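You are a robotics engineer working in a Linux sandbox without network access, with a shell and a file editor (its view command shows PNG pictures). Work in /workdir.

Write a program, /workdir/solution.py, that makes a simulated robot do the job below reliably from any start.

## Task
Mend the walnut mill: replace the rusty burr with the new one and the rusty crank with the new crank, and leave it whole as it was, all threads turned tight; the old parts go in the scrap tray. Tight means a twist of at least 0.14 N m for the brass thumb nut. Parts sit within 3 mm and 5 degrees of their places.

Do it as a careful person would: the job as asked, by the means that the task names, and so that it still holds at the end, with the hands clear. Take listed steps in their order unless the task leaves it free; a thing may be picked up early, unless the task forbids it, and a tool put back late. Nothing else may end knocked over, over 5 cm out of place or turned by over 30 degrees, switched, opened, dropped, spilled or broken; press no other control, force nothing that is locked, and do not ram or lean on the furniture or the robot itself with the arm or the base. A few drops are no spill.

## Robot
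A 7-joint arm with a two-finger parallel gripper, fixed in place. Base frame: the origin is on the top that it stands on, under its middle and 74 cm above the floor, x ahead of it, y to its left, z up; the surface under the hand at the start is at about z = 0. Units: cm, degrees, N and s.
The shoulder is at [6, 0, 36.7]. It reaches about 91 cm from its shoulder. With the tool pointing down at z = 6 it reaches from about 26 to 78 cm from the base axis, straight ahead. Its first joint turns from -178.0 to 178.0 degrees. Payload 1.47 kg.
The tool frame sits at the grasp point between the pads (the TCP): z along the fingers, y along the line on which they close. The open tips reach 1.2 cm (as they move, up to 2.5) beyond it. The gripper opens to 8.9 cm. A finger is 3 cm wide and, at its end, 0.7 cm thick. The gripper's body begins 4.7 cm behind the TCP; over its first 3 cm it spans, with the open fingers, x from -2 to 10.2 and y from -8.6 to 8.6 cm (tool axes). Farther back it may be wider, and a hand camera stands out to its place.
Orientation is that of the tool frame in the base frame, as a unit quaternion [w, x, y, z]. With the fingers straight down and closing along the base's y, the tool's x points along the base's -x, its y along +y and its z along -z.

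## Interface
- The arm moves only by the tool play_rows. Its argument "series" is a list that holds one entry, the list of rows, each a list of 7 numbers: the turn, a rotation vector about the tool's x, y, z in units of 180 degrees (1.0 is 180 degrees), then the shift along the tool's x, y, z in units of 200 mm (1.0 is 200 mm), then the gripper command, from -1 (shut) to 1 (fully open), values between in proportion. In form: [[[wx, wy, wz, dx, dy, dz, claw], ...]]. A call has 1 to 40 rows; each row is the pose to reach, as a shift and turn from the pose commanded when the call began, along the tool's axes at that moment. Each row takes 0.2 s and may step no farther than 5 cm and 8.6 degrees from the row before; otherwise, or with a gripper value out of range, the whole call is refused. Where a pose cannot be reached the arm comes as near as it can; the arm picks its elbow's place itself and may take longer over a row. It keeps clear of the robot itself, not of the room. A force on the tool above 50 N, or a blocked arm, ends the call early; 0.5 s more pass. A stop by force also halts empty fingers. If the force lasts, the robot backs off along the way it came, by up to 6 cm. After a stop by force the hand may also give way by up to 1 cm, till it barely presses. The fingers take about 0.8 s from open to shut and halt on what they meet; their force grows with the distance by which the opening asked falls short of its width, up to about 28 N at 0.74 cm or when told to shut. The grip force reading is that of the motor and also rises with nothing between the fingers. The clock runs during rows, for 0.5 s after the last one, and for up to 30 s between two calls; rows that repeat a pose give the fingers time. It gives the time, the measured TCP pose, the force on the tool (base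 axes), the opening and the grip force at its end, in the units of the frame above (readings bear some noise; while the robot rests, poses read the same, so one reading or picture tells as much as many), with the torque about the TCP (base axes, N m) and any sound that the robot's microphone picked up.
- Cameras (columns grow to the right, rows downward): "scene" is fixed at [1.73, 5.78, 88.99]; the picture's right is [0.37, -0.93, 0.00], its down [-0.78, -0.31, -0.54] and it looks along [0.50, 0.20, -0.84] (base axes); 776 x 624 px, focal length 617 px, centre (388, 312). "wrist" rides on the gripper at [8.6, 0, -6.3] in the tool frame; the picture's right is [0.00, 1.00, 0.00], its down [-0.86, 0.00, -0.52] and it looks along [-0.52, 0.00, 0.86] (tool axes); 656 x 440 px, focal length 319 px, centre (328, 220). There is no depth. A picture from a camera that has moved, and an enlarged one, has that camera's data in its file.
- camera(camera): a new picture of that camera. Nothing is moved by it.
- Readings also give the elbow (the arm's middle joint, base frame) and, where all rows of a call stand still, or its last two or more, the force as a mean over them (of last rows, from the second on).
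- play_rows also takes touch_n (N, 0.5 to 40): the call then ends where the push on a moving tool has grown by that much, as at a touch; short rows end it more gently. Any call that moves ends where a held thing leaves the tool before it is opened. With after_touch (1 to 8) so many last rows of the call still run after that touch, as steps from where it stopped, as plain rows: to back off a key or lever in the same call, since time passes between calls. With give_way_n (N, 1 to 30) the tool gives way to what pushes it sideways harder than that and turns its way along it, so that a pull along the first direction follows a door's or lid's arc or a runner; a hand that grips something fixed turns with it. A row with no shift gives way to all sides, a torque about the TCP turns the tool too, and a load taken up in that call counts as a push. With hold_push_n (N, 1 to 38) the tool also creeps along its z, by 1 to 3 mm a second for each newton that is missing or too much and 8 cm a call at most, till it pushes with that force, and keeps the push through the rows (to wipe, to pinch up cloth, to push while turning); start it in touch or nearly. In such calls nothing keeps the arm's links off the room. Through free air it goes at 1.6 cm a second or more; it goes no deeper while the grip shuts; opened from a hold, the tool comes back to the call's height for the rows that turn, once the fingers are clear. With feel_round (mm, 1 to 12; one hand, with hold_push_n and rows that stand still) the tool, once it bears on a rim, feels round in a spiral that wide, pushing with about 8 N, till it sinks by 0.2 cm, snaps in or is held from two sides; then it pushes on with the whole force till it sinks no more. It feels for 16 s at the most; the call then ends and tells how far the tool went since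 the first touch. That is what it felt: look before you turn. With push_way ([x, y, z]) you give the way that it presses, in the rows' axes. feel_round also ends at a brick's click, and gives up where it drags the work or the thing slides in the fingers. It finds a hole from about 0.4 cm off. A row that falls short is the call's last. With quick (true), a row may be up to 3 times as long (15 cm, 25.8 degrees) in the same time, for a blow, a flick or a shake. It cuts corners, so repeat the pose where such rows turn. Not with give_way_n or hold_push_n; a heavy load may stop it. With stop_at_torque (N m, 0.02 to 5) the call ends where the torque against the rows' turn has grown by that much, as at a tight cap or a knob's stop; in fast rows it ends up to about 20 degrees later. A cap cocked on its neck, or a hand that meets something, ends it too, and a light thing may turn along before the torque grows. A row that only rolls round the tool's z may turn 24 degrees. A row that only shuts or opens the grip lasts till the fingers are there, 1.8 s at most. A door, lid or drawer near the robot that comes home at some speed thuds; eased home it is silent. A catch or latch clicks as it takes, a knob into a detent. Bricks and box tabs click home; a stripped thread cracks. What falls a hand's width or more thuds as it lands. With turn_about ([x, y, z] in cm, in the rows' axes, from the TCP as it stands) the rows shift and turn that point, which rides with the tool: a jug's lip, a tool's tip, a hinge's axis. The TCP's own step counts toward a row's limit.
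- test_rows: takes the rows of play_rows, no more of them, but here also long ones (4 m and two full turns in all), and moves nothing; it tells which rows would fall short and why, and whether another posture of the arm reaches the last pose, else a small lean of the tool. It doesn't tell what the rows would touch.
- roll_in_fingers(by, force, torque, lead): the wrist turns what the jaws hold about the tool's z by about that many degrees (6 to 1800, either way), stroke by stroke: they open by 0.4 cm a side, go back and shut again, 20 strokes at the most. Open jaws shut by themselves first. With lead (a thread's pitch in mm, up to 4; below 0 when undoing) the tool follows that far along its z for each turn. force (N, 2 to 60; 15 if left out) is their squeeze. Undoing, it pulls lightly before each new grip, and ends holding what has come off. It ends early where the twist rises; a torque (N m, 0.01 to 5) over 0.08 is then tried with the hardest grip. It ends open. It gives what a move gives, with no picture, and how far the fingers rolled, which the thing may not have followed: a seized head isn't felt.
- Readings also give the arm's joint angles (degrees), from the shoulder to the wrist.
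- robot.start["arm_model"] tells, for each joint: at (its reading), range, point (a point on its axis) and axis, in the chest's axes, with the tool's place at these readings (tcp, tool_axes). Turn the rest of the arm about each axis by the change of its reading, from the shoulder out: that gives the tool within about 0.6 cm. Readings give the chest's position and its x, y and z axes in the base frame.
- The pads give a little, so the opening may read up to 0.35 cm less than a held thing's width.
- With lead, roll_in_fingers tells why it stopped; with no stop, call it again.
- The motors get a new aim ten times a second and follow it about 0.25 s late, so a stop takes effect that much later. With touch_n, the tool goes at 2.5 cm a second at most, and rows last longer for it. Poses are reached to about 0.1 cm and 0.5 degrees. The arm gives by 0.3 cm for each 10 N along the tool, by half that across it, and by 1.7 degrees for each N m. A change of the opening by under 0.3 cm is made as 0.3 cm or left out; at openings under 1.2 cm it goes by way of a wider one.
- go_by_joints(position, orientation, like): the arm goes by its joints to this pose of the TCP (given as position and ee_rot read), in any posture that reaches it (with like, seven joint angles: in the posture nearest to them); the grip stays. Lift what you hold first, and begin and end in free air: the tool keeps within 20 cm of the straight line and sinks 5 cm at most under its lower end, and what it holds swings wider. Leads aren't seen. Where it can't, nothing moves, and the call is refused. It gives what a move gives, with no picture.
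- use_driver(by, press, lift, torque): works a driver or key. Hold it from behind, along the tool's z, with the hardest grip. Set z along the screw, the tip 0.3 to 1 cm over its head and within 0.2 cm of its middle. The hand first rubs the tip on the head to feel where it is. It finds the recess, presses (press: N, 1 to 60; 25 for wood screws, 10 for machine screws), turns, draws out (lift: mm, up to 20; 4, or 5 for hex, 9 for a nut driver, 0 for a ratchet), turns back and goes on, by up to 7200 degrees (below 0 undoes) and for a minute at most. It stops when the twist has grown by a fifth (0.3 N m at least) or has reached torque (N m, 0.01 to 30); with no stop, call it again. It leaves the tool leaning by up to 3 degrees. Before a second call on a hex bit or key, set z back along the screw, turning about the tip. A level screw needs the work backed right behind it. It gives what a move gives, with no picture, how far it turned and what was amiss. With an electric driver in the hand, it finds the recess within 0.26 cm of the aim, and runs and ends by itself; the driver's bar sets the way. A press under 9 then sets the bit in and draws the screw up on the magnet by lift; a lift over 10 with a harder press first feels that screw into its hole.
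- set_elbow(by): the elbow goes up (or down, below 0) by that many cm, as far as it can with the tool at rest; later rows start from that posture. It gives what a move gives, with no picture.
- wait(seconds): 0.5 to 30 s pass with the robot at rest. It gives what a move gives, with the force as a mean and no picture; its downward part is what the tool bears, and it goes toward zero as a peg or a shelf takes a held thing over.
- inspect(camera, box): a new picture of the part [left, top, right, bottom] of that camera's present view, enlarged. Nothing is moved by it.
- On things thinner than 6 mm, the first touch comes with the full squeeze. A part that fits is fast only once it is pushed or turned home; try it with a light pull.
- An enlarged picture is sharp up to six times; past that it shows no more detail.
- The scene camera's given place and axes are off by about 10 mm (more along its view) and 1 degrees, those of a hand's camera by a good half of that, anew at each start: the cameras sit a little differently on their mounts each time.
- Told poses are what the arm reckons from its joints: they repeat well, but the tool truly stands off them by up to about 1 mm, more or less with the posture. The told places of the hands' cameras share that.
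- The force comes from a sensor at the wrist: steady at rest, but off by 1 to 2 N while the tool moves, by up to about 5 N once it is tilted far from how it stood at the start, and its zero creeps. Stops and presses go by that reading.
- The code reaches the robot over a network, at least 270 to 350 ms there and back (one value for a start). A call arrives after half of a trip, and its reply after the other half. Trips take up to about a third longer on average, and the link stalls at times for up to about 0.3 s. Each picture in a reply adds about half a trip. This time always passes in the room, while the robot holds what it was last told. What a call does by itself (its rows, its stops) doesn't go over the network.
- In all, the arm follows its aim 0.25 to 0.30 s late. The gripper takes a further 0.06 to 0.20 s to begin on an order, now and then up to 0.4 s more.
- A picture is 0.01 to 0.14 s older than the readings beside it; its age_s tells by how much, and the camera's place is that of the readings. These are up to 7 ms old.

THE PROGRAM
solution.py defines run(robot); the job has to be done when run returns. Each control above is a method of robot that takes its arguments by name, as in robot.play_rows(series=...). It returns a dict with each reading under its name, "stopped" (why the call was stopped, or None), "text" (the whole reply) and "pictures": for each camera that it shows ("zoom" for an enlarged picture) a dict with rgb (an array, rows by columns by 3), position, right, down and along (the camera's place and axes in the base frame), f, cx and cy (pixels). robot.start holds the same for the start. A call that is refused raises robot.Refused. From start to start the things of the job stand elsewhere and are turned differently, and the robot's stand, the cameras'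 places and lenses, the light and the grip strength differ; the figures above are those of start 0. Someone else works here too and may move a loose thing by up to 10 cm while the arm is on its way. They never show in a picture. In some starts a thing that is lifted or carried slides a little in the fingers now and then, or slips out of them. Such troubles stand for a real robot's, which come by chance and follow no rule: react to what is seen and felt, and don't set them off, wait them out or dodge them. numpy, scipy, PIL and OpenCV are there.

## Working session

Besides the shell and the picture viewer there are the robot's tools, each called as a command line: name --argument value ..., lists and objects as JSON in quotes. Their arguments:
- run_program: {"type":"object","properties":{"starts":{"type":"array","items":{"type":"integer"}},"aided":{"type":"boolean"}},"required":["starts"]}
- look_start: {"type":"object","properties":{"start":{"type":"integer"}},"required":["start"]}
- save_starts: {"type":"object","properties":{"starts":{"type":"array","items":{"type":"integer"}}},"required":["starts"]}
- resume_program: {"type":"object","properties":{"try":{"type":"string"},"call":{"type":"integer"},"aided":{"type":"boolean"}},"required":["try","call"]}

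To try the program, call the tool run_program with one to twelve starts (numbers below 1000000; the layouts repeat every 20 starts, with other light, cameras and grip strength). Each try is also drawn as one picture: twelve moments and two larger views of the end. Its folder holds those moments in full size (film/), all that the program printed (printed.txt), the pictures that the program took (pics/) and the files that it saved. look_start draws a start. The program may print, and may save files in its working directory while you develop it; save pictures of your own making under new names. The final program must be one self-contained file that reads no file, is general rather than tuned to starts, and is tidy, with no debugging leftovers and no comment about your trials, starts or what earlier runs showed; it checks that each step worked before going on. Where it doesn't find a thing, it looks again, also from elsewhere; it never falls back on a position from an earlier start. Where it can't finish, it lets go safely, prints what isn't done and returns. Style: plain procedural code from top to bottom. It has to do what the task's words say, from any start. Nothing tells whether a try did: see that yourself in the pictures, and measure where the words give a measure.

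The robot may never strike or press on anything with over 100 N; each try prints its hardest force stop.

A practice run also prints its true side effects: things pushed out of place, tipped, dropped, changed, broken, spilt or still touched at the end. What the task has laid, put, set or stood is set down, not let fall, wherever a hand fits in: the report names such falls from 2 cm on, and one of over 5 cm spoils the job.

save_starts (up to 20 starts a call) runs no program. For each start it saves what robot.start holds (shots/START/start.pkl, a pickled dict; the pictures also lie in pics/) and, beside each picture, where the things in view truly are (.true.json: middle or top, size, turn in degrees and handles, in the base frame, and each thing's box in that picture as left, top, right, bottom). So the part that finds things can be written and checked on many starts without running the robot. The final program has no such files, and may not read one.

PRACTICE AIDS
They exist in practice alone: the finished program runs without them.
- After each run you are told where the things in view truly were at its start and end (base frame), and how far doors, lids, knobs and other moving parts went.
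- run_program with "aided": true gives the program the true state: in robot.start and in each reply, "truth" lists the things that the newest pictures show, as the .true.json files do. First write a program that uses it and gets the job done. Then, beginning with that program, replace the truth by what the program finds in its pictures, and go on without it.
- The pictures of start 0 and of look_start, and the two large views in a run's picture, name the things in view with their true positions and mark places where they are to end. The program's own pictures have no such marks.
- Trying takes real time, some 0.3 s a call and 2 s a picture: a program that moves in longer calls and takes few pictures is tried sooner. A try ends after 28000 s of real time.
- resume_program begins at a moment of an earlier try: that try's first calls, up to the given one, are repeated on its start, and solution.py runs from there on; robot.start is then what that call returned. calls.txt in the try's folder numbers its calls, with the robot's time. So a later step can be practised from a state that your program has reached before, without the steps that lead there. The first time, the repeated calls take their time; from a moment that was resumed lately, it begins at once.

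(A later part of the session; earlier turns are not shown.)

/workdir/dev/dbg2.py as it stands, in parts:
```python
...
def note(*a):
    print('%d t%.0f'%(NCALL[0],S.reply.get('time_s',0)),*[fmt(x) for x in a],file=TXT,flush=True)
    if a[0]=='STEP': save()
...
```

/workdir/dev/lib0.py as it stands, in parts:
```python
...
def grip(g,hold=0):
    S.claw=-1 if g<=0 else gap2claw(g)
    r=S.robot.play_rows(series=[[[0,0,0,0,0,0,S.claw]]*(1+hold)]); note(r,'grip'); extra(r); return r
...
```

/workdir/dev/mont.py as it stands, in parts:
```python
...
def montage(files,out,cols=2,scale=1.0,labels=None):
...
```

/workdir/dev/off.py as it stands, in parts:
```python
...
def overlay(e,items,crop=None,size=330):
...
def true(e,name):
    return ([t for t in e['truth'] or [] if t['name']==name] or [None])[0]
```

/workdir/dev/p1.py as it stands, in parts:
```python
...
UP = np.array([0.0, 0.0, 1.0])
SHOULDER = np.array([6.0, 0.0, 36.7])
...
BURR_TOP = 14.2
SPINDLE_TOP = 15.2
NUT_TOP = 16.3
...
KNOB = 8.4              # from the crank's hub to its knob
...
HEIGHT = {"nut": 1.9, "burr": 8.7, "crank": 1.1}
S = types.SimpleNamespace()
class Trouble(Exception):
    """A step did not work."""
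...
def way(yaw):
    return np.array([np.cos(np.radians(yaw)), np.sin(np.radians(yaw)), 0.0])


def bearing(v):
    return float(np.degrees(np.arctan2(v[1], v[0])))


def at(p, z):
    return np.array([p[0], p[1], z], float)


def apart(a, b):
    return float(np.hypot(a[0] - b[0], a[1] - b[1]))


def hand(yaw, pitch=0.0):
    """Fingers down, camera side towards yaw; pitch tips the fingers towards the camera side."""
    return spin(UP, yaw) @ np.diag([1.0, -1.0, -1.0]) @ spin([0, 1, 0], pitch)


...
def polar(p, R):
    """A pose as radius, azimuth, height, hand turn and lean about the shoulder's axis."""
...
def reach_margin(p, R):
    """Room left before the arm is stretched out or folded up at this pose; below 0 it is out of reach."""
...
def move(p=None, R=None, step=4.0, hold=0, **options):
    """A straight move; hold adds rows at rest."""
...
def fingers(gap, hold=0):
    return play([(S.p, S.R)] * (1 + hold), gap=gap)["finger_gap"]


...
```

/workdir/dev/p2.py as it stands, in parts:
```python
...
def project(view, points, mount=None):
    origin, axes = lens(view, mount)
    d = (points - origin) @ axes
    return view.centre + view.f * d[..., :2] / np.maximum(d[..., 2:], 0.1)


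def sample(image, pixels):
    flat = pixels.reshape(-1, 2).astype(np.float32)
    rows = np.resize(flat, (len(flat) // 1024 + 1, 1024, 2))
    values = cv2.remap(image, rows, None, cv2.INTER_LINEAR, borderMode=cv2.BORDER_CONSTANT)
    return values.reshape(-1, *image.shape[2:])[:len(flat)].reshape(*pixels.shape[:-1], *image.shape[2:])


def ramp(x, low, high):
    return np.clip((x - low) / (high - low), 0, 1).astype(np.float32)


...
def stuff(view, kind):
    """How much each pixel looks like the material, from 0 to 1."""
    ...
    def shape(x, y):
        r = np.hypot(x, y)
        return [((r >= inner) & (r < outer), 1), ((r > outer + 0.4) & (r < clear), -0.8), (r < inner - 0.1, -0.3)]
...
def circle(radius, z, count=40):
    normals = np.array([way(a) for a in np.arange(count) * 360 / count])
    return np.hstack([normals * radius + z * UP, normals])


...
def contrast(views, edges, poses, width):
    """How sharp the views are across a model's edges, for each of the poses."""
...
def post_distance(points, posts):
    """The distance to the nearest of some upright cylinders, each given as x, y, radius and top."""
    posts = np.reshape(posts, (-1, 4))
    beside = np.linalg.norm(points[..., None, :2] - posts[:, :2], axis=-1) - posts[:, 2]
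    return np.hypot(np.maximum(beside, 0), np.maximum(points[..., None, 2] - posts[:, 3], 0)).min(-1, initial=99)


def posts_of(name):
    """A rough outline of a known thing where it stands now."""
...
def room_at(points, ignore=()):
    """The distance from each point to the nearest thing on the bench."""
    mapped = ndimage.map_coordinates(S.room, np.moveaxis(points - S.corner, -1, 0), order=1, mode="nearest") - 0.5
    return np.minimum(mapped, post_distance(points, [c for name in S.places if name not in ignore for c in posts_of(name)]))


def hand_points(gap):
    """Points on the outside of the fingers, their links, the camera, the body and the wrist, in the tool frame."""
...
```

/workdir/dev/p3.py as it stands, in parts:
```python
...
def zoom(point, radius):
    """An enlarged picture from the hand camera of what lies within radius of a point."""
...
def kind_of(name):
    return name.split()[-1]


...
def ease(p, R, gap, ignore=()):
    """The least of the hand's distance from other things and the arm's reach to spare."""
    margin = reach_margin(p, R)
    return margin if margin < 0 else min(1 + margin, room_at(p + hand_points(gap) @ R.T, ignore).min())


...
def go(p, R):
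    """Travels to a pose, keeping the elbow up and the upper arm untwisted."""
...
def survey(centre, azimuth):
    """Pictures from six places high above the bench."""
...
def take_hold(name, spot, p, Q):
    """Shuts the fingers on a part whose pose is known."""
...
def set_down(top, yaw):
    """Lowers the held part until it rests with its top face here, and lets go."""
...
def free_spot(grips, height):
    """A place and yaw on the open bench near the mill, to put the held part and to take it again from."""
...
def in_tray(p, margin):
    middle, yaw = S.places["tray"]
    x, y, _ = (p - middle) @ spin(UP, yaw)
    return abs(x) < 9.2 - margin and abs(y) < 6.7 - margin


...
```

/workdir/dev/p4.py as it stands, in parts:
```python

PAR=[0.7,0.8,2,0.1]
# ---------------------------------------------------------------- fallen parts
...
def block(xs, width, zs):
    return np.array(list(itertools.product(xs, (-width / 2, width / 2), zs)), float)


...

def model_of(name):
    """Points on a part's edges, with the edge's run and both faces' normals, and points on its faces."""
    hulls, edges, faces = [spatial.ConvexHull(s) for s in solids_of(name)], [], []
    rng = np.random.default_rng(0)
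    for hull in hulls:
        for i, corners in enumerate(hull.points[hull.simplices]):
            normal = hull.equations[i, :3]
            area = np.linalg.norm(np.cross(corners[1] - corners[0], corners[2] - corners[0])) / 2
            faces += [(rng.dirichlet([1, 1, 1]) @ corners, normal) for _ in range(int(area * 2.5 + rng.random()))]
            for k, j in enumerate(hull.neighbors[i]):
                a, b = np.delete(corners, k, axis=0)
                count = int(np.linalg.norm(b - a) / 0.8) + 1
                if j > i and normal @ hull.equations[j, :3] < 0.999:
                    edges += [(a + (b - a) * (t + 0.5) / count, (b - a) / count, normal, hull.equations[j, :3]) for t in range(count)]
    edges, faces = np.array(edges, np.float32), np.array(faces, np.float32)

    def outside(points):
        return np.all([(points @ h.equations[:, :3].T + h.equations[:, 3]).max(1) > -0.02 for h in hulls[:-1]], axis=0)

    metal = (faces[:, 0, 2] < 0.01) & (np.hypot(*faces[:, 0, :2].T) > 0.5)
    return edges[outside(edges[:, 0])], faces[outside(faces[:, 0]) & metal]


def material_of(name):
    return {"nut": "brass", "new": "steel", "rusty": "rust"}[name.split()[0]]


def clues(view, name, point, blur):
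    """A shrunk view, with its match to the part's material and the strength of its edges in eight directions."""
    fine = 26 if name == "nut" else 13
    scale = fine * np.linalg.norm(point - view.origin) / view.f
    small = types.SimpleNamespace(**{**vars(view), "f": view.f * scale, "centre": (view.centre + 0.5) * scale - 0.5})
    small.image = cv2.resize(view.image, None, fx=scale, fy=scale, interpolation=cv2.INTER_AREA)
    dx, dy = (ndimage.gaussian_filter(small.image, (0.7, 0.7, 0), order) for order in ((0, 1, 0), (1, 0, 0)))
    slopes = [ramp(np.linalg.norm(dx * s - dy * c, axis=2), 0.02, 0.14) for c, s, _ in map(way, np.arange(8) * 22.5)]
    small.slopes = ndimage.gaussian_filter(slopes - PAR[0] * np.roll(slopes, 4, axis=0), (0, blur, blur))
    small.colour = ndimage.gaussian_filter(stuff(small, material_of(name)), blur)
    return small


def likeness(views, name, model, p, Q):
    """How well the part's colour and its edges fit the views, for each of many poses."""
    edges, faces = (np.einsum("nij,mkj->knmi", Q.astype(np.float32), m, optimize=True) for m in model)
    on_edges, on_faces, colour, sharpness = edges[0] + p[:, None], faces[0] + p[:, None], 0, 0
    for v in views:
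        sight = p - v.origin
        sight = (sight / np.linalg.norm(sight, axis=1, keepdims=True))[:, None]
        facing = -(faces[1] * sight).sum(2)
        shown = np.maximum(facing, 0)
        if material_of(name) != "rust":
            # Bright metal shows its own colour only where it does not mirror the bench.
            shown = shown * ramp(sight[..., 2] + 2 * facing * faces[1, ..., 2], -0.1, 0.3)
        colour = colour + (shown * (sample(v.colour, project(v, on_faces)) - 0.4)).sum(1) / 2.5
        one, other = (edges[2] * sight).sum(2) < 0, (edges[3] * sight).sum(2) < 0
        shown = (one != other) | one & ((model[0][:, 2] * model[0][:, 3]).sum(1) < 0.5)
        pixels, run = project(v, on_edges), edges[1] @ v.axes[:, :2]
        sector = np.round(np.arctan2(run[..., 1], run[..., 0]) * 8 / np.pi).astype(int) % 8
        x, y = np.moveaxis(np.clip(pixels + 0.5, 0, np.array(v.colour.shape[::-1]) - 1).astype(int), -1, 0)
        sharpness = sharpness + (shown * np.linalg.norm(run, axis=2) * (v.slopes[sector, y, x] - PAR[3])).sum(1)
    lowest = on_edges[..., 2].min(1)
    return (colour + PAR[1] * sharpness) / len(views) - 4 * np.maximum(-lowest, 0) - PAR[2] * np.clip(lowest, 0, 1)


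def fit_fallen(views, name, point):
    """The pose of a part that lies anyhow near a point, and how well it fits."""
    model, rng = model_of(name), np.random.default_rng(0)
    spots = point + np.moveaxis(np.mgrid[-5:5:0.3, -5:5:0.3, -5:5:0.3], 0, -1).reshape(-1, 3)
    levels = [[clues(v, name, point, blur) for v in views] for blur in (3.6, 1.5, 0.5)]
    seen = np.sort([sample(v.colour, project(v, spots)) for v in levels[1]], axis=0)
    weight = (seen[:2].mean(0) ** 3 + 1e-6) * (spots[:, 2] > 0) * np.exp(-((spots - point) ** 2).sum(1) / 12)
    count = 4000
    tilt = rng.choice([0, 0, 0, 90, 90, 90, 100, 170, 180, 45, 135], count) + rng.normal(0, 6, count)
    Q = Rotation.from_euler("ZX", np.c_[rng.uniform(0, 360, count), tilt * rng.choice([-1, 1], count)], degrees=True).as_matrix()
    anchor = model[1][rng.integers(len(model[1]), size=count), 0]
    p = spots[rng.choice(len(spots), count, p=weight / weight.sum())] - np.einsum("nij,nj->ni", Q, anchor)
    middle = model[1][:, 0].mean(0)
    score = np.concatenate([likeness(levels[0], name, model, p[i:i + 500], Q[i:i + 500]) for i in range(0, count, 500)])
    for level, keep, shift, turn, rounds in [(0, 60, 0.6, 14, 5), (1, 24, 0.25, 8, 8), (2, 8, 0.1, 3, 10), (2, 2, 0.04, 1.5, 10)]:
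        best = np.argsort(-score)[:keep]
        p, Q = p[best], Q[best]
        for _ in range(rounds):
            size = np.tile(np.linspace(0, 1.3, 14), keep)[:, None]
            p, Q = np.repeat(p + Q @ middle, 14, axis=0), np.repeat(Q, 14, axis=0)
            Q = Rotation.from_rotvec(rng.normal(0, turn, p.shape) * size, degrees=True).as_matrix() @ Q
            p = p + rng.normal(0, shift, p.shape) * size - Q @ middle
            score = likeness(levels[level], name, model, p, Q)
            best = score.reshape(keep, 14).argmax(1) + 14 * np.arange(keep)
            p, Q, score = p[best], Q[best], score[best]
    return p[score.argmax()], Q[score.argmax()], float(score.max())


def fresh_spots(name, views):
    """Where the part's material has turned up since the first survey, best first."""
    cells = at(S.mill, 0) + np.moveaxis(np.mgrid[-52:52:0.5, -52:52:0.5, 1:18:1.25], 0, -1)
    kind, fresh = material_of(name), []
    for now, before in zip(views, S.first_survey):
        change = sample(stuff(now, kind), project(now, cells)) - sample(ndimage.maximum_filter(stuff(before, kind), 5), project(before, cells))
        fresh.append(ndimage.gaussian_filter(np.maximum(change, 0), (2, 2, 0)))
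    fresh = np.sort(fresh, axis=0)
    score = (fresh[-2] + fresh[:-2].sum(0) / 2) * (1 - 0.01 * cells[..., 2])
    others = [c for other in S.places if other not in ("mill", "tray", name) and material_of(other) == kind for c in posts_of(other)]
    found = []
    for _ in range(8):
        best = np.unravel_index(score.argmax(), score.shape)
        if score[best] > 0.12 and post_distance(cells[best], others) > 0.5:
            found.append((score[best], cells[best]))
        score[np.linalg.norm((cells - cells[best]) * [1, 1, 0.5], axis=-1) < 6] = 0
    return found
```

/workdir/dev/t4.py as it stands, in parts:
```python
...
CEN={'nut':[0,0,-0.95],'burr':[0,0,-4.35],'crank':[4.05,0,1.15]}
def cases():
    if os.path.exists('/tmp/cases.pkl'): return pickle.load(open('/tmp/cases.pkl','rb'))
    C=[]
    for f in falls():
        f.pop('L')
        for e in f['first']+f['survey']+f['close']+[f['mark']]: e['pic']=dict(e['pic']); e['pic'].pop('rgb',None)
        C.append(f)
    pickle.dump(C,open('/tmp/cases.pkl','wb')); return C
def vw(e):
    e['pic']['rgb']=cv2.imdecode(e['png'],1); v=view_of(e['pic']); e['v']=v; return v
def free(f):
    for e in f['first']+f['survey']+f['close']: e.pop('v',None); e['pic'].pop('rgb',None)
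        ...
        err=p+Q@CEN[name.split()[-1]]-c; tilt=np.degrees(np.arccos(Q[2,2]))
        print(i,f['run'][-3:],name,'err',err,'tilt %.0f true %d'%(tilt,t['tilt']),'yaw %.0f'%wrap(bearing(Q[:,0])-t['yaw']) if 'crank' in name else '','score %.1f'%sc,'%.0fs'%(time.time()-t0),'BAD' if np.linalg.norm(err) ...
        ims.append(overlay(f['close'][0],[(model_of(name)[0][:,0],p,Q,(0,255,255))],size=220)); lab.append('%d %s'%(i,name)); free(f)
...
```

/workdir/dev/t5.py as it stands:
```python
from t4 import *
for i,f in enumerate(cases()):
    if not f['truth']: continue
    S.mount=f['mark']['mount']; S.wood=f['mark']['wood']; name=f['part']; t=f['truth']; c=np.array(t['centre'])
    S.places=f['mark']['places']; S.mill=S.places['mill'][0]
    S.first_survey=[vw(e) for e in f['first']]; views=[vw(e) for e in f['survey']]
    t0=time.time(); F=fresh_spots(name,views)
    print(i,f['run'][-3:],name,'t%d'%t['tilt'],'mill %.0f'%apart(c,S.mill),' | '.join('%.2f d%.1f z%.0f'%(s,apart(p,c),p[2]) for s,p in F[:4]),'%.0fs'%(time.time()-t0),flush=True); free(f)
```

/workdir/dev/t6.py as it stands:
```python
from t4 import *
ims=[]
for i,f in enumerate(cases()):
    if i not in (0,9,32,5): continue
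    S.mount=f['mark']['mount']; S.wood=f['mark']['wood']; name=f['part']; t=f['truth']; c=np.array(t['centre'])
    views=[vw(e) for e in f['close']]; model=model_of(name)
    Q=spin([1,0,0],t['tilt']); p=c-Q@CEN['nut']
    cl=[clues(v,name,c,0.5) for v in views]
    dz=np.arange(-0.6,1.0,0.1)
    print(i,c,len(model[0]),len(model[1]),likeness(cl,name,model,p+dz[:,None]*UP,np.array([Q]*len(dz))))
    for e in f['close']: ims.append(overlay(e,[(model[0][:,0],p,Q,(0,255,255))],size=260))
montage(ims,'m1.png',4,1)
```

View /workdir/dev/m1.png

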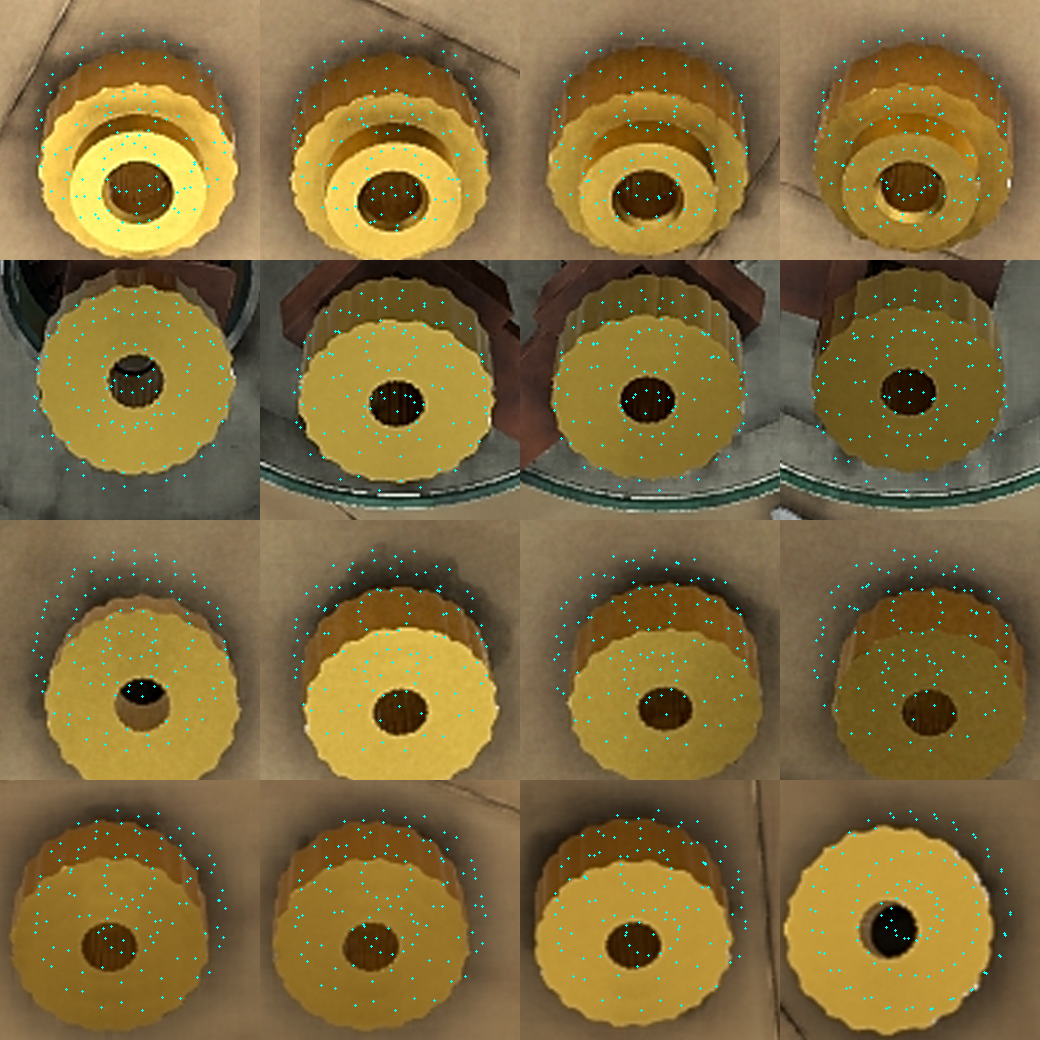

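```bash
cd /workdir/dev; sed -i "s/f\['mark'\]\['mount'\]/f['survey'][0]['mount']/; s/f\['mark'\]\['wood'\]/f['survey'][0]['wood']/" t4.py t5.py t6.py; python3 - <<'EOF'
s=open('p4.py').read()
a=s.index("def fresh_spots")
s=s[:a]+'''def fresh_spots(name, views):
    """Where on the bench the part's material has turned up since the first survey, best first."""
    cells = at(S.mill, 0) + np.moveaxis(np.mgrid[-52:52:0.5, -52:52:0.5, 1:10:1.25], 0, -1)
    kind, fresh = material_of(name), []
    known = [[(*S.mill[:2], 5.5, 12.7), (*S.mill[:2], 1.5, NUT_TOP)]]
    known += [posts_of(other) for other in S.places if other not in ("mill", "tray", name) and material_of(other) == kind]
    for now, before in zip(views, S.first_survey):
        seen = stuff(now, kind)
        for posts in known:
            outline = np.vstack([circle(r + 0.5, z, 12)[:, :3] + [x, y, 0] for x, y, r, top in posts for z in (top, max(top - 6, 0))])
            cv2.fillConvexPoly(seen, cv2.convexHull(project(now, outline).astype(np.int32)), 0)
        change = sample(seen, project(now, cells)) - sample(ndimage.maximum_filter(stuff(before, kind), 5), project(before, cells))
        fresh.append(ndimage.gaussian_filter(np.maximum(change, 0), (2, 2, 0)))
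    fresh = np.sort(fresh, axis=0)
    score, found = (fresh[-2] + fresh[:-2].sum(0) / 2) * (1 - 0.01 * cells[..., 2]), []
    while score.max() > 0.15 and len(found) < 3:
        found.append((score.max(), cells[np.unravel_index(score.argmax(), score.shape)]))
        score[np.linalg.norm((cells - found[-1][1])[..., :2], axis=-1) < 9] = 0
    return found
'''
open('p4.py','w').write(s)
EOF
python3 t4.py nut; python3 t5.py | grep -E "new"
```

```text
0 120 nut err [-0.04  0.12 -0.03] tilt 178 true 180  score 13.9 3s 
5 123 nut err [-0.06 -0.09 -0.  ] tilt 3 true 0  score 9.8 2s 
9 127 nut err [ 0.04  0.04 -0.06] tilt 0 true 0  score 12.4 3s 
15 128 nut err [ 0.08 -0.07  0.13] tilt 170 true 90  score 5.3 2s BAD
21 131 nut err [ 0.07 -0.02 -0.03] tilt 180 true 180  score 13.9 2s 
27 134 nut err [-0.04  0.02  0.02] tilt 136 true 138  score 7.6 2s 
32 136 nut err [ 0.    0.05 -0.02] tilt 2 true 0  score 12.5 2s 
38 137 nut err [ 0.14 -0.05  0.04] tilt 138 true 138  score 7.1 2s 
2 120 new burr t0 mill 14 0.54 d8.3 z10 | 0.23 d45.7 z6 | 0.19 d16.9 z1 0s
3 120 new burr t0 mill 15 0.57 d8.2 z10 | 0.20 d16.6 z8 0s
4 120 new crank t90 mill 30 0.51 d24.4 z10 | 0.29 d4.7 z1 | 0.25 d5.9 z1 0s
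7 123 new burr t98 mill 26 1.11 d2.4 z4 0s
8 123 new crank t90 mill 12 1.22 d3.9 z2 | 1.16 d34.9 z5 0s
12 127 new burr t98 mill 29 1.93 d2.4 z2 0s
13 127 new crank t0 mill 13 1.95 d37.7 z2 | 0.20 d2.0 z1 0s
14 127 new crank t0 mill 6 1.95 d32.7 z2 | 0.54 d4.6 z1 0s
17 128 new burr t0 mill 29 0.65 d21.7 z10 | 0.21 d7.7 z1 0s
18 128 new burr t21 mill 8 0.83 d0.3 z8 | 0.19 d16.5 z1 0s
19 128 new crank t0 mill 16 1.67 d1.9 z1 | 0.88 d10.0 z8 0s
20 128 new crank t90 mill 25 0.89 d18.2 z8 | 0.56 d4.2 z2 | 0.30 d5.7 z5 0s
24 131 new burr t98 mill 22 0.84 d2.1 z1 0s
25 131 new crank t0 mill 23 0.83 d27.2 z1 0s
26 131 new crank t159 mill 17 0.87 d25.7 z1 | 0.73 d2.4 z4 0s
29 134 new burr t98 mill 17 1.52 d1.3 z1 0s
30 134 new crank t0 mill 25 1.57 d12.3 z1 | 0.84 d3.7 z1 0s
31 134 new crank t78 mill 8 1.54 d11.0 z1 | 0.73 d4.0 z1 0s
35 136 new burr t98 mill 36 0.91 d2.2 z1 | 0.27 d6.9 z10 0s
36 136 new crank t0 mill 13 1.95 d1.0 z1 | 0.90 d46.4 z1 | 0.30 d38.6 z10 0s
37 136 new crank t78 mill 10 1.26 d4.3 z1 | 0.90 d41.6 z1 | 0.29 d5.8 z1 0s
40 137 new burr t0 mill 12 0.20 d21.3 z10 | 0.16 d57.6 z1 0s
41 137 new burr t98 mill 20 1.20 d2.0 z2 | 0.29 d65.4 z1 | 0.18 d28.3 z10 0s
42 137 new crank t90 mill 10 1.20 d26.7 z2 | 1.08 d4.6 z1 | 0.44 d5.5 z1 0s
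```

```bash
cd /workdir/dev; sed -i 's/if material_of(name) != "rust":/if material_of(name) == "steel":/; s/# Bright metal shows its own colour only where it does not mirror the bench./# Steel is pale only where it does not mirror the bench./' p4.py; python3 t4.py nut
cat > t7.py <<'EOF'
from t4 import *
for i,f in enumerate(cases()):
    if i not in [int(a) for a in sys.argv[1:]]: continue
    S.mount=f['survey'][0]['mount']; S.wood=f['survey'][0]['wood']; c=np.array(f['truth']['centre']); views=[vw(e) for e in f['close']]
    out=[]
    for name in ('nut','rusty crank','rusty burr','new burr','new crank'):
        p,Q,sc=fit_fallen(views,name,c); t=[true(e,{'nut':'brass thumb nut'}.get(name,name)) for e in f['close']]; t=[x for x in t if x]
        ok=t and np.linalg.norm(p+Q@CEN[name.split()[-1]]-t[0]['centre'])<0.7
        out.append('%s %.1f%s'%(name,sc,'*' if ok else ''))
    print(i,f['part'],' | '.join(out),flush=True); free(f)
EOF
python3 t7.py 0 1 2 5 6 7 8 12 & python3 t7.py 14 15 16 24 27 28 34 38 ; wait
```

```text
0 120 nut err [-0.02  0.12 -0.04] tilt 179 true 180  score 13.9 3s 
5 123 nut err [-0.05 -0.09 -0.02] tilt 1 true 0  score 11.0 2s 
9 127 nut err [ 0.04  0.05 -0.05] tilt 1 true 0  score 12.3 3s 
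15 128 nut err [ 0.02 -0.06 -0.03] tilt 89 true 90  score 9.3 2s 
21 131 nut err [ 0.04 -0.01 -0.03] tilt 180 true 180  score 14.2 2s 
27 134 nut err [-0.02  0.02 -0.  ] tilt 137 true 138  score 8.6 2s 
32 136 nut err [ 0.03  0.02 -0.03] tilt 1 true 0  score 12.8 2s 
38 137 nut err [ 0.13 -0.04  0.05] tilt 139 true 138  score 7.4 2s 
0 nut nut 14.0* | rusty crank 0.3 | rusty burr -3.1 | new burr -0.0 | new crank 2.6
14 new crank nut 0.5 | rusty crank 4.1 | rusty burr -3.8 | new burr 8.2 | new crank 23.0*
1 rusty crank nut 0.8 | rusty crank 28.1* | rusty burr 5.2 | new burr 1.1 | new crank 11.0
15 nut nut 9.2* | rusty crank 7.6 | rusty burr 9.5* | new burr 5.4 | new crank 5.4
16 rusty burr nut 2.8* | rusty crank 10.4 | rusty burr 18.6* | new burr 9.0 | new crank 6.7
2 new burr nut -1.5 | rusty crank 3.0 | rusty burr 1.3 | new burr 11.3* | new crank 3.7
24 new burr nut 1.6 | rusty crank 7.2 | rusty burr 2.6 | new burr 17.4* | new crank 16.1
5 nut nut 10.7* | rusty crank 17.2* | rusty burr 7.4 | new burr 3.3 | new crank 7.8
27 nut nut 9.0* | rusty crank 9.2 | rusty burr 10.8* | new burr 5.4 | new crank 6.8
6 rusty crank nut 10.3* | rusty crank 18.4* | rusty burr 9.2 | new burr 4.0 | new crank 5.1
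28 rusty burr nut 1.6 | rusty crank 8.4 | rusty burr 19.7* | new burr 4.6 | new crank 5.4
7 new burr nut -0.3 | rusty crank 5.4 | rusty burr 1.8 | new burr 11.1 | new crank 18.6
34 rusty burr nut 1.0 | rusty crank 21.9 | rusty burr 23.7* | new burr 2.6 | new crank 13.2
8 new crank nut 0.6 | rusty crank 13.5 | rusty burr -4.2 | new burr 4.0 | new crank 23.8*
38 nut nut 7.6* | rusty crank 7.9 | rusty burr 9.0* | new burr 6.0 | new crank 7.1
12 new burr nut 0.5 | rusty crank 4.1 | rusty burr 3.7 | new burr 19.1* | new crank 17.5
```

```bash
cd /workdir/dev; python3 - <<'EOF'
s=open('p4.py').read()
a=s.index("def likeness"); b=s.index("def fit_fallen")
s=s[:a]+'''def likeness(views, name, model, p, Q):
    """How well the part's colour and edges fit the views at each of many poses, and what share of its edges is seen."""
    edges, faces = (np.einsum("nij,mkj->knmi", Q.astype(np.float32), m, optimize=True) for m in model)
    on_edges, on_faces, colour, sharp, length = edges[0] + p[:, None], faces[0] + p[:, None], 0, 0, 0
    for v in views:
        sight = p - v.origin
        sight = (sight / np.linalg.norm(sight, axis=1, keepdims=True))[:, None]
        shown = np.maximum(-(faces[1] * sight).sum(2), 0)
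        if material_of(name) == "steel":
            # Steel is pale only where it does not mirror the bench.
            shown = shown * ramp(sight[..., 2] + 2 * shown * faces[1, ..., 2], -0.1, 0.3)
        colour = colour + (shown * (sample(v.colour, project(v, on_faces)) - 0.4)).sum(1) / 2.5
        one, other = (edges[2] * sight).sum(2) < 0, (edges[3] * sight).sum(2) < 0
        pixels, run = project(v, on_edges), edges[1] @ v.axes[:, :2]
        shown = ((one != other) | one & ((model[0][:, 2] * model[0][:, 3]).sum(1) < 0.5)) * np.linalg.norm(run, axis=2)
        sector = np.round(np.arctan2(run[..., 1], run[..., 0]) * 8 / np.pi).astype(int) % 8
        x, y = np.moveaxis(np.clip(pixels + 0.5, 0, np.array(v.colour.shape[::-1]) - 1).astype(int), -1, 0)
        sharp, length = sharp + (shown * v.slopes[sector, y, x]).sum(1), length + shown.sum(1)
    lowest = on_edges[..., 2].min(1)
    afloat = 4 * np.maximum(-lowest, 0) + 2 * np.clip(lowest, 0, 1)
    return (PAR[2] * colour + PAR[1] * (sharp - PAR[3] * length)) / len(views) - afloat, sharp / length


'''+s[b:]
s=s.replace("Q[i:i + 500]) for i","Q[i:i + 500])[0] for i").replace("score = likeness(levels[level], name, model, p, Q)","score, share = likeness(levels[level], name, model, p, Q)")
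s=s.replace("p, Q, score = p[best], Q[best], score[best]","p, Q, score, share = p[best], Q[best], score[best], share[best]")
s=s.replace("Q[score.argmax()], float(score.max())","Q[score.argmax()], float(score.max()), float(share[score.argmax()])")
s=s.replace("PAR=[0.7,0.8,2,0.1]","PAR=[0.7,1.0,0.7,0.1]")
open('p4.py','w').write(s)
s=open('t7.py').read()
s=s.replace("p,Q,sc=","p,Q,sc,sh=").replace("'%s %.1f%s'%(name,sc,","'%s %.1f/%.2f%s'%(name,sc,sh,")
open('t7.py','w').write(s)
s=open('t4.py').read()
s=s.replace("p,Q,sc=","p,Q,sc,sh=").replace("'score %.1f'%sc","'score %.1f %.2f'%(sc,sh)")
open('t4.py','w').write(s)
EOF
python3 t7.py 0 1 2 5 6 7 8 12 18 35 & python3 t7.py 14 15 16 24 27 28 34 38 40 22; wait
```

```text
0 nut nut 15.7/0.65* | rusty crank 4.1/0.23 | rusty burr -1.7/0.17 | new burr 1.9/0.21 | new crank 4.0/0.20
14 new crank nut 1.8/0.28 | rusty crank 7.4/0.31 | rusty burr 0.0/0.28 | new burr 8.7/0.28 | new crank 25.5/0.45*
1 rusty crank nut 2.3/0.31 | rusty crank 31.6/0.57* | rusty burr 6.3/0.26 | new burr 2.3/0.18 | new crank 16.9/0.43
15 nut nut 9.9/0.60* | rusty crank 7.2/0.27 | rusty burr 10.5/0.37* | new burr 7.4/0.36 | new crank 5.8/0.26
2 new burr nut -0.3/0.18 | rusty crank 6.4/0.22 | rusty burr 7.2/0.43 | new burr 13.4/0.43* | new crank 3.7/0.20
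16 rusty burr nut 4.4/0.40* | rusty crank 10.8/0.29 | rusty burr 19.6/0.49* | new burr 12.4/0.49 | new crank 8.5/0.24
5 nut nut 11.5/0.58* | rusty crank 19.1/0.38* | rusty burr 7.3/0.27 | new burr 4.8/0.29 | new crank 9.7/0.30
22 rusty crank nut 2.0/0.28 | rusty crank 26.3/0.50* | rusty burr 4.5/0.25 | new burr 4.4/0.25 | new crank 18.3/0.47
6 rusty crank nut 10.7/0.54* | rusty crank 20.7/0.40* | rusty burr 9.2/0.31 | new burr 5.2/0.31 | new crank 6.7/0.26
24 new burr nut 3.3/0.36 | rusty crank 10.5/0.36 | rusty burr 7.3/0.48 | new burr 18.9/0.49* | new crank 16.3/0.29
7 new burr nut 1.0/0.24 | rusty crank 9.2/0.33 | rusty burr 7.5/0.48 | new burr 15.3/0.47* | new crank 17.5/0.27
27 nut nut 10.4/0.59* | rusty crank 11.2/0.30 | rusty burr 12.0/0.39* | new burr 6.5/0.33 | new crank 9.0/0.27
8 new crank nut 2.2/0.30 | rusty crank 20.1/0.53 | rusty burr -0.3/0.26 | new burr 5.2/0.27 | new crank 27.6/0.54*
28 rusty burr nut 2.2/0.29 | rusty crank 8.0/0.24 | rusty burr 20.1/0.47* | new burr 5.1/0.27 | new crank 7.2/0.27
12 new burr nut 2.1/0.31 | rusty crank 8.0/0.32 | rusty burr 10.0/0.54 | new burr 20.7/0.54* | new crank 17.2/0.30
34 rusty burr nut 3.0/0.34 | rusty crank 20.5/0.30 | rusty burr 22.3/0.46* | new burr 9.8/0.45 | new crank 18.3/0.45
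18 new burr nut 1.6/0.23 | rusty crank 8.6/0.24 | rusty burr 12.2/0.34* | new burr 6.3/0.25 | new crank 7.1/0.23
38 nut nut 9.7/0.56* | rusty crank 9.4/0.29 | rusty burr 9.8/0.37* | new burr 6.0/0.24 | new crank 7.0/0.21
35 new burr nut 3.1/0.34 | rusty crank 10.6/0.36 | rusty burr 7.8/0.49 | new burr 17.7/0.49* | new crank 16.7/0.30
40 new burr nut 0.5/0.21 | rusty crank 14.6/0.38 | rusty burr 7.2/0.43 | new burr 14.1/0.44* | new crank 8.9/0.30
```

```bash
cd /workdir/dev; cat > t8.py <<'EOF'
from t4 import *
C=cases(); ims=[]
f=C[38]; S.mount=f['survey'][0]['mount']; S.wood=f['survey'][0]['wood']; mill=f['mark']['places']['mill'][0]; views=[vw(e) for e in f['close']]
# circles with strong contrast in all views
rs,zs=np.arange(1.8,5.6,0.05),np.arange(5,13.2,0.1)
M=np.array([contrast(views,circle(r,0,48),[(at(mill,z),np.eye(3)) for z in zs],0.05) for r in rs])
for _ in range(9):
    i,j=np.unravel_index(M.argmax(),M.shape); print('r %.2f z %.1f %.2f'%(rs[i],zs[j],M[i,j])); M[max(i-3,0):i+4,max(j-6,0):j+7]=0
for e in f['close'][:2]:
    ims.append(overlay(e,[(circle(r,z,30),at(mill,0),np.eye(3),c) for r,z,c in[(5.35,12.6,(255,0,0)),(5.1,12.6,(255,0,0)),(4.85,10.4,(0,255,0)),(2.3,8.0,(0,255,255))]],size=500))
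f=C[42]; S.mount=f['survey'][0]['mount']; e=f['survey'][1]; vw(e)
ims.append(overlay(e,[(circle(r,z,30),at(mill,0),np.eye(3),c) for r,z,c in[(5.35,12.6,(255,0,0)),(5.1,10.2,(0,255,0)),(3,7.0,(0,255,255)),(3,1.0,(0,255,255))]],size=500))
montage(ims,'m1.png',3,1)
EOF
python3 t8.py; grep -n "test_rows" *.py | head -5; cat kin.py
```

```text
r 5.30 z 12.6 0.37
r 5.10 z 12.6 0.36
r 2.50 z 8.4 0.30
r 4.90 z 13.0 0.29
r 5.50 z 12.2 0.28
r 2.25 z 9.2 0.27
r 2.30 z 7.8 0.26
r 1.90 z 7.1 0.26
r 2.05 z 9.2 0.26
e2.py:9:        return robot.test_rows(series=[rows])
import pickle,numpy as np,glob
from scipy.spatial.transform import Rotation as Rot
np.set_printoptions(precision=2,suppress=True,linewidth=160)
def fk(am,q,chest=np.array([0,0,36.7])):
    R=np.eye(3);t=np.zeros(3);P=[];A=[]
    for p,a,d in zip(am['point'],am['axis'],np.radians(np.array(q)-am['at'])):
        p=np.array(p);a=np.array(a)/np.linalg.norm(a)
        P.append(R@p+t+chest);A.append(R@a)
        r=Rot.from_rotvec(a*d).as_matrix(); t=R@(p-r@p)+t; R=R@r
    return R@np.array(am['tcp'])+t+chest,R@np.array(am['tool_axes']).T,np.array(P),np.array(A)
if __name__=='__main__':
    d=pickle.load(open('shots/15/start.pkl','rb'));am=d['arm_model']
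    print(fk(am,np.zeros(7)))
    for f in sorted(glob.glob('runs/00[378]*/log.pkl')):
        for n,r in pickle.load(open(f,'rb')):
            if 'wrist' in r['pictures']:
                p,R,_,_=fk(am,r['joint angles']);q=r['ee_rot'];Rm=Rot.from_quat([*q[1:],q[0]]).as_matrix()
                c=r['pictures']['wrist'];Rc=np.array([c['right'],c['down'],c['along']]).T
                print(p-r['position'],Rot.from_matrix(R.T@Rm).as_rotvec(degrees=True),Rm.T@(c['position']-r['position']),np.round(Rm.T@Rc[:,2],4).tolist())
    for s in (0,1,4,9):
        am=pickle.load(open(f'shots/{s}/start.pkl','rb'))['arm_model'];print(fk(am,np.zeros(7))[0],am['range'])
```

View /workdir/dev/m1.png

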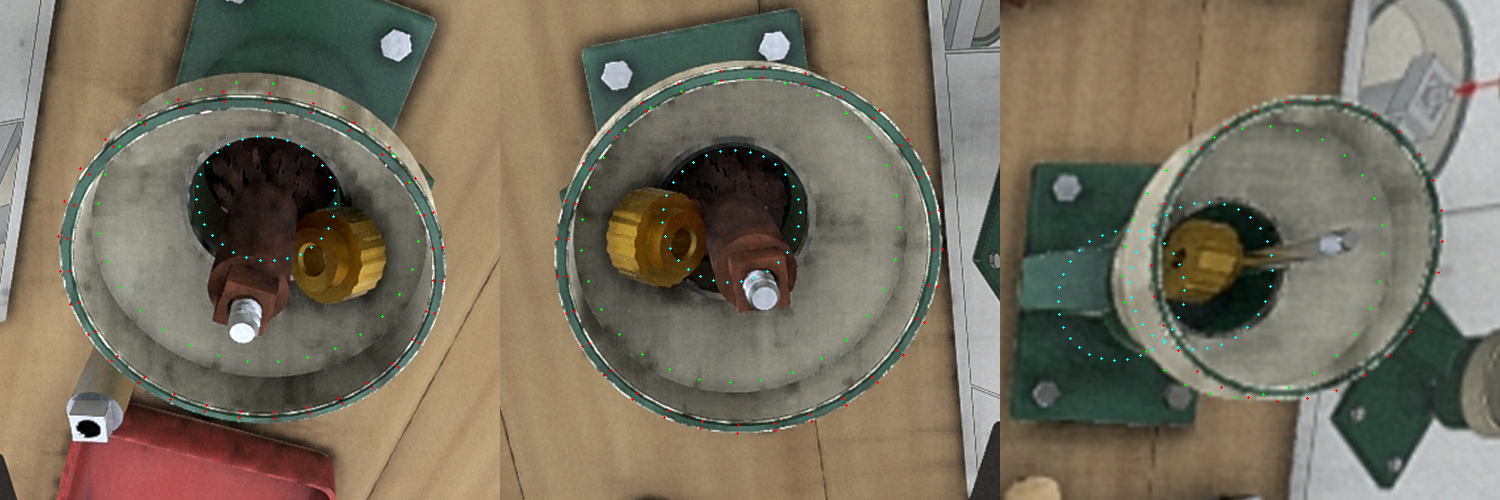

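```bash
cd /workdir/dev; cp p3.py p3_old2.py; cp p4.py p4_v1.py; python3 - <<'EOF'
s=open('p4.py').read()
s=s.replace("PAR=[0.7,1.0,0.7,0.1]\n# ---------------------------------------------------------------- fallen parts","# ---------------------------------------------------------------- seeing fallen parts")
s=s.replace("slopes - PAR[0] * np.roll","slopes - 0.7 * np.roll")
s=s.replace("def model_of(name):","@functools.lru_cache\ndef model_of(name):")
s=s.replace('''    on_edges, on_faces, colour, sharp, length = edges[0] + p[:, None], faces[0] + p[:, None], 0, 0, 0
''','''    on_edges, on_faces = edges[0] + p[:, None], faces[0] + p[:, None]
    colour = area = sharp = length = 0
''')
s=s.replace('''        colour = colour + (shown * (sample(v.colour, project(v, on_faces)) - 0.4)).sum(1) / 2.5
''','''        colour, area = colour + (shown * sample(v.colour, project(v, on_faces))).sum(1), area + shown.sum(1)
''')
s=s.replace('''    return (PAR[2] * colour + PAR[1] * (sharp - PAR[3] * length)) / len(views) - afloat, sharp / length''',
'''    return (0.28 * (colour - 0.4 * area) + sharp - 0.1 * length) / len(views) - afloat, sharp / length * (colour > 0.25 * area)''')
s=s.replace("def likeness(views, name, model, p, Q):","def likeness(views, name, p, Q):").replace("name, model, p","name, p")
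s=s.replace('''    edges, faces = (np.einsum(''','''    model = model_of(name)
    edges, faces = (np.einsum(''')
s=s.replace("Q[score.argmax()], float(score.max()), float(share[score.argmax()])","Q[score.argmax()], float(share[score.argmax()])")
s=s.replace("and how well it fits.","and the share of its edges that is seen.")
s=s.replace("found.append((score.max(), cells[np.unravel_index(score.argmax(), score.shape)]))","found.append(cells[np.unravel_index(score.argmax(), score.shape)])").replace("found[-1][1])","found[-1])")
open('p4.py','w').write(s)

open('p5.py','w').write('''

# ---------------------------------------------------------------- getting fallen parts back

def views_round(point, radius):
    """Enlarged pictures of a point from four well-spread directions with a clear line of sight."""
    options = []
    for turn, pitch, distance in itertools.product(range(-150, 151, 30), (0, 15, -12, 35, 50), (25, 32)):
        R = hand(bearing(point - SHOULDER) + turn, pitch)
        sight = R @ S.eye.axes[:, 2]
        p = point - distance * sight - R @ S.eye.origin
        if ease(p, R, 8.9) > 2.5:
            clear = min(room_at(point - np.arange(5, distance, 2)[:, None] * sight).min(), 4)
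            options.append((0.1 * clear - 0.01 * distance - 0.001 * abs(pitch) - 2 * max(0, sight[2] + 0.82), turn, sight, p, R))
    chosen, views = [], []
    for _ in range(4 * bool(options)):
        chosen.append(max(options, key=lambda o: o[0] + min([np.linalg.norm(o[2] - c[2]) for c in chosen] + [0.7])))
    for _, _, _, p, R in sorted(chosen, key=lambda o: o[1]):
        go(p, R)
        views.append(zoom(point, radius))
    return views


def locate(name, expected, sure):
    """The full pose of a part that is expected near a point; unless that is sure, the whole bench is searched first."""
    best = None, None, 0.33
    for near_only in [True] * sure + [False, False]:
        spots = [expected]
        if not near_only:
            go(S.lookout, hand(S.azimuth, 31))
            spots = fresh_spots(name, survey(S.lookout, S.azimuth)) + [S.origin[name], at(S.mill, 12)]
            spots = sorted(spots, key=lambda spot: apart(spot, expected) + 6 * (spot is spots[-1]))
        for spot in spots:
            views = views_round(spot, {"nut": 5, "burr": 7.5, "crank": 9}[kind_of(name)])
            if views:
                found = fit_fallen(views, name, spot)
                note("fallen", name, spot, found[0], "tilt %.0f" % np.degrees(np.arccos(found[1][2, 2])), found[2])
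                best = max(best, found, key=lambda f: f[2])
            if best[2] > 0.4:
                break
        if best[0] is not None:
            return best[:2]
    raise Trouble(f"the {name} is nowhere to be seen")


def pinches_of(name):
    """Lines inside a part that the pads may close on: both ends, the width, and the closing axis unless it is round."""
    if name == "nut":
        return [((0, 0, -0.1), (0, 0, -1.2), 2.9, None), ((-0.6, 0, -0.95), (0.6, 0, -0.95), 1.9, (0, 0, 1))]
    if "burr" in name:
        return [((0, 0, -1.1), (0, 0, -5.1), 2.15, None)]
    return [((KNOB, 0, 1.0), (KNOB, 0, 2.6), 2.35, None), ((-1.2, 0, -0.55), (1.2, 0, -0.55), 2.8, (0, 1, 0)),
            ((2, 0, -0.8), (6.5, 0, -0.8), 1.6, (0, 1, 0)), ((0, -1.2, -0.55), (0, 1.2, -0.55), 1.1, (0, 0, 1))]


def clear_of_bench(heights, ups, gap):
    """The room to spare under the finger tips and the body, for TCP heights and the upward directions in the tool frame."""
    tips = block((-1.5, 1.5), gap + 1.6, (2.5,))
    body = hand_points(gap)
    body = body[spatial.ConvexHull(body).vertices]
    return heights + np.minimum((ups @ tips.T).min(1) - 0.12, (ups @ body[body[:, 2] < -2].T).min(1) - 0.45)


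def grips_on(name, p, Q):
    """Ways to pinch a part where it lies and lay it down again, the most upright first.

    Each is its merit, the hand's pose, the part's width there, and the direction in the part's frame that ends up on top.
    """
    rng, points, count, found = np.random.default_rng(0), model_of(name)[0][:, 0], 200000, []
    for a, b, width, axis in pinches_of(name):
        y = np.outer(rng.choice([-1, 1], count), axis) if axis else rng.normal(size=(count, 3)) * [1, 1, 0]
        y = unit(y)
        z = unit(np.cross(y, rng.normal(size=(count, 3))))
        G, line = np.stack([np.cross(y, z), y, z], -1), np.linspace(a, b, 12)
        t = line[rng.integers(12, size=count)] - np.einsum("nij,nj->ni", G, rng.uniform([-1.3, 0, 1], [1.3, 0, 2.3], (count, 3)))
        room = clear_of_bench(p[2] + t @ Q[2], Q[2] @ G, width + 1.2)
        G, t, room = (v[(room > 0) & (z @ Q[2] < -0.45)][:12000] for v in (G, t, room))
        x, y, z = np.einsum("nji,nmj->inm", G, line - t[:, None])
        contact = ((abs(x) < 1.4) & (abs(z - 1) < 1.3)).mean(1) * np.linalg.norm(line[-1] - line[0])
        x, y, z = np.einsum("nji,nmj->inm", G, points - t[:, None])
        outer = width / 2 + 0.8 + np.interp(z, [-4.4, -2.5, 0, 1.3], [6, 2.5, 2.0, 0.9])
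        in_the_way = ((abs(x) < 1.75) & (abs(y) > width / 2 + 0.2) & (abs(y) < outer) & (z < 2.75) | (z < -3.8)).any(1)
        sideways = -G[:, :, 2] * ([0, 1, 0] if "crank" in name else [1, 1, 0])
        for tilt in {"nut": (0, 15, 90, 180), "burr": (0, 98), "crank": (0, 12, 90, 130)}[kind_of(name)]:
            ups = np.cos(np.radians(tilt)) * UP + np.sin(np.radians(tilt)) * unit(sideways)
            in_tool = np.einsum("nj,nji->ni", ups, G)
            spare = np.minimum(room, clear_of_bench((t * ups).sum(1) - (ups @ points.T).min(1), in_tool, width + 1.2))
            leans = 2 + G[:, :, 2] @ Q[2] + in_tool[:, 2]
            merit = np.minimum(contact, 1.5) + 3 * np.minimum(spare, 0.25) - 0.5 * leans - tilt / 25
            good = np.flatnonzero((spare > 0) & (contact > 0.35) & ~in_the_way & (in_tool[:, 2] < -0.25))
            found += [(merit[i], p + Q @ t[i], Q @ G[i], width, ups[i]) for i in good[::len(good) // 1500 + 1]]
    return sorted(found, key=lambda grip: -grip[0])


def room_by_mill(points):
    """As room_at, but the hopper is hollow."""
    radii = np.arange(0, 5.4, 0.1)
    tops = np.interp(radii, [0, 1.1, 1.2, 2.5, 5.0, 5.1], [SPINDLE_TOP, BURR_TOP, 8.4, 8.4, 10.5, 12.6])
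    out = np.linalg.norm(points[:, :2] - S.mill[:2], axis=1)
    to_mill = np.hypot(out[:, None] - radii, np.maximum(points[:, 2:] - tops, 0)).min(1)
    return np.minimum.reduce([to_mill, post_distance(points, posts_of("mill")[2:]), room_at(points, ["mill"])])


def best_grip_on(name, p, Q):
    """The best of the grips that the arm can reach with room for the hand."""
    best = -9, None
    for merit, tcp, R, width, up in grips_on(name, p, Q):
        if merit < best[0]:
            break
        margin = min(reach_margin(tcp, R), reach_margin(tcp - 4 * R[:, 2] + 4 * UP, R))
        tips = np.vstack([block((x,), width + y, (2.5, 1.5)) for x in np.linspace(-1.5, 1.5, 5) for y in (1.2, 2.7)])
        if margin > 0.5 and room_by_mill(tcp + tips @ R.T).min() > 0.08:
            body = hand_points(width + 1.2)
            body = np.vstack([body[body[:, 2] < 0.1], tips - [0, 0, 3], body - [0, 0, 4]])
            room = min(room_by_mill(tcp + tips @ R.T).min(), room_by_mill(tcp + body @ R.T).min() - 0.3)
            merit -= 2 * max(0.6 - room, 0) + 0.15 * max(4 - margin, 0)
            if room > 0.08 and merit > best[0]:
                best = merit, (tcp, R, width, up)
    if best[1] is None:
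        raise Trouble(f"the {name} lies where the hand cannot get at it")
    note("any grip", best[0], best[1][0], polar(*best[1][:2]), *best[1][2:])
    return best[1]


def shift(name, p, Q):
    """Takes a part as it lies and sets it on open bench, as near upright as the hand can turn it; tells where."""
    tcp, R, width, up = best_grip_on(name, p, Q)
    S.gap = width + 1.2
    go(tcp - 4 * R[:, 2] + 4 * UP, R)
    move(tcp - 4 * R[:, 2], step=1.5)
    move(tcp, step=0.2, touch_n=3)
    points = model_of(name)[0][:, 0]
    if np.linalg.norm(S.p - tcp) > 0.4 or not take_hold(name, p, Q, width, width + 1.2):
        move(S.p - 4 * R[:, 2], step=1)
        move(S.p + 4 * UP, step=2)
        return p + Q @ points.mean(0)
    placed = p + points @ Q.T
    nearest = np.linalg.norm(placed[:, :2] - S.mill[:2], axis=1).min()
    if placed[:, 2].min() > 4:
        move(S.p + (SPINDLE_TOP + 1.5 - placed[:, 2].min()) * UP, step=0.4)
    else:
        move(S.p + 2 * UP, step=0.4)
        move(S.p + max(6.5 - nearest, 0) * way(bearing(placed.mean(0) - S.mill)), step=0.5)
        move(at(S.p, max(S.p[2], 12)), step=1.5)
    level = Rotation.align_vectors([UP], [up])[0].as_matrix()
    top, Q = free_spot([], -(points @ up).min(), level)
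    set_down(top, Q)
    return top + Q @ points.mean(0)


def recover(name, expected):
    """Finds a part that got away, and makes it stand upright or lie in the tray, so that the job can go on."""
    points, sure = model_of(name)[0][:, 0], False
    for _ in range(8):
        S.held = None
        S.places.pop(name, None)
        S.done.discard(name)
        fingers(max(S.gap, S.reply["finger_gap"] + 1.4))
        move(S.p + 5 * UP, step=1.5)
        S.gap = 8.9
        p, Q = locate(name, expected, sure)
        placed, upright = p + points @ Q.T, Q[2, 2] > 0.96
        on_spindle = upright and apart(p, S.mill) < 0.7 and p[2] > 12
        standing = Q[2, 2] > 0.997 and placed[:, 2].min() < 0.2 and room_at(placed).min() > 1.5
        crank = next((other for other in S.places if "crank" in other and S.places[other][0][2] > 12), None)
        if name == "nut":
            (S.done.discard if on_spindle else S.done.add)("nut off")
            if on_spindle:
                return
        if "rusty" in name and placed[:, 2].min() < 1 and all(in_tray(q, 0.2) for q in placed):
            S.places[name], S.heaps[name] = (p, 0), [(x, y, 0.5, z) for x, y, z in placed[::3]]
            return S.done.add(name)
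        if standing or on_spindle and "rusty" in name:
            S.places[name] = at(p, HEIGHT[kind_of(name)] if standing else p[2]), bearing(Q[:, 0])
            return
        expected, sure = placed.mean(0), True
        if crank and apart(expected, S.mill) < 5.5 and expected[2] > 7:
            clear_crank(crank)
            continue
        try:
            expected = shift(name, p, Q)
        except Lost as lost:
            expected, sure = lost.place, False
    raise Trouble(f"could not get the {name} back")
''')
EOF
grep -n "take_hold\|let_go\|\.spot\|set_down\|free_spot\|Dropped" p3.py p1.py | cut -c1-170
```

```text
p3.py:165:def take_hold(name, spot, p, Q):
p3.py:179:def let_go():
p3.py:181:    fingers(OPENING[held.spot], hold=1)
p3.py:239:        if down and take_hold(name, grip[0], top, spin(UP, bearing(R[:, 0]) if name == "nut" else yaw)):
p3.py:247:def set_down(top, yaw):
p3.py:258:    let_go()
p3.py:262:def free_spot(grips, height):
p3.py:274:        room = min(ease(*carrying(top, spin(UP, yaw)), OPENING[S.held.spot]), again, 3)
p3.py:341:        _, top, yaw = best_in_tray(S.held.name, S.held.offset, S.held.turn, S.held.spot)
p3.py:347:            return set_down(top, yaw)
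p3.py:367:    if touch(p[2], force=4, step=0.3) or not take_hold(name, grip[0], top, Q if "crank" in name else spin(UP, grip[1])):
p3.py:430:        if not take_hold("nut", "nut", at(S.mill, S.p[2] - 1.0), spin(UP, bearing(S.R[:, 0]))):
p3.py:436:            return set_down(*free_spot(all_round("nut", [0])[::3], HEIGHT["nut"]))
p3.py:437:        let_go()
p3.py:463:        let_go()
p3.py:467:        if not take_hold("nut", "nut", top, np.eye(3)):
p3.py:488:        set_down(*free_spot(grips, HEIGHT["nut"]))
p3.py:492:    let_go()
p3.py:578:        set_down(*free_spot(grips[::15], HEIGHT["burr"]))
p3.py:583:        let_go()
p3.py:591:        if touch(p[2], force=4, step=0.3) or not take_hold("new burr", "shaft", seated, np.eye(3)):
p3.py:607:    let_go()
p3.py:633:        set_down(*free_spot(ends, HEIGHT["crank"]))
p3.py:657:        if touch(p[2], force=4, step=0.3) or not take_hold("new crank", "knob", hub, spin(UP, yaw)):
p3.py:660:        let_go()
p1.py:34:class Dropped(Trouble):
p1.py:122:            raise Dropped(f"the {S.held.name} slipped out of the fingers")
```

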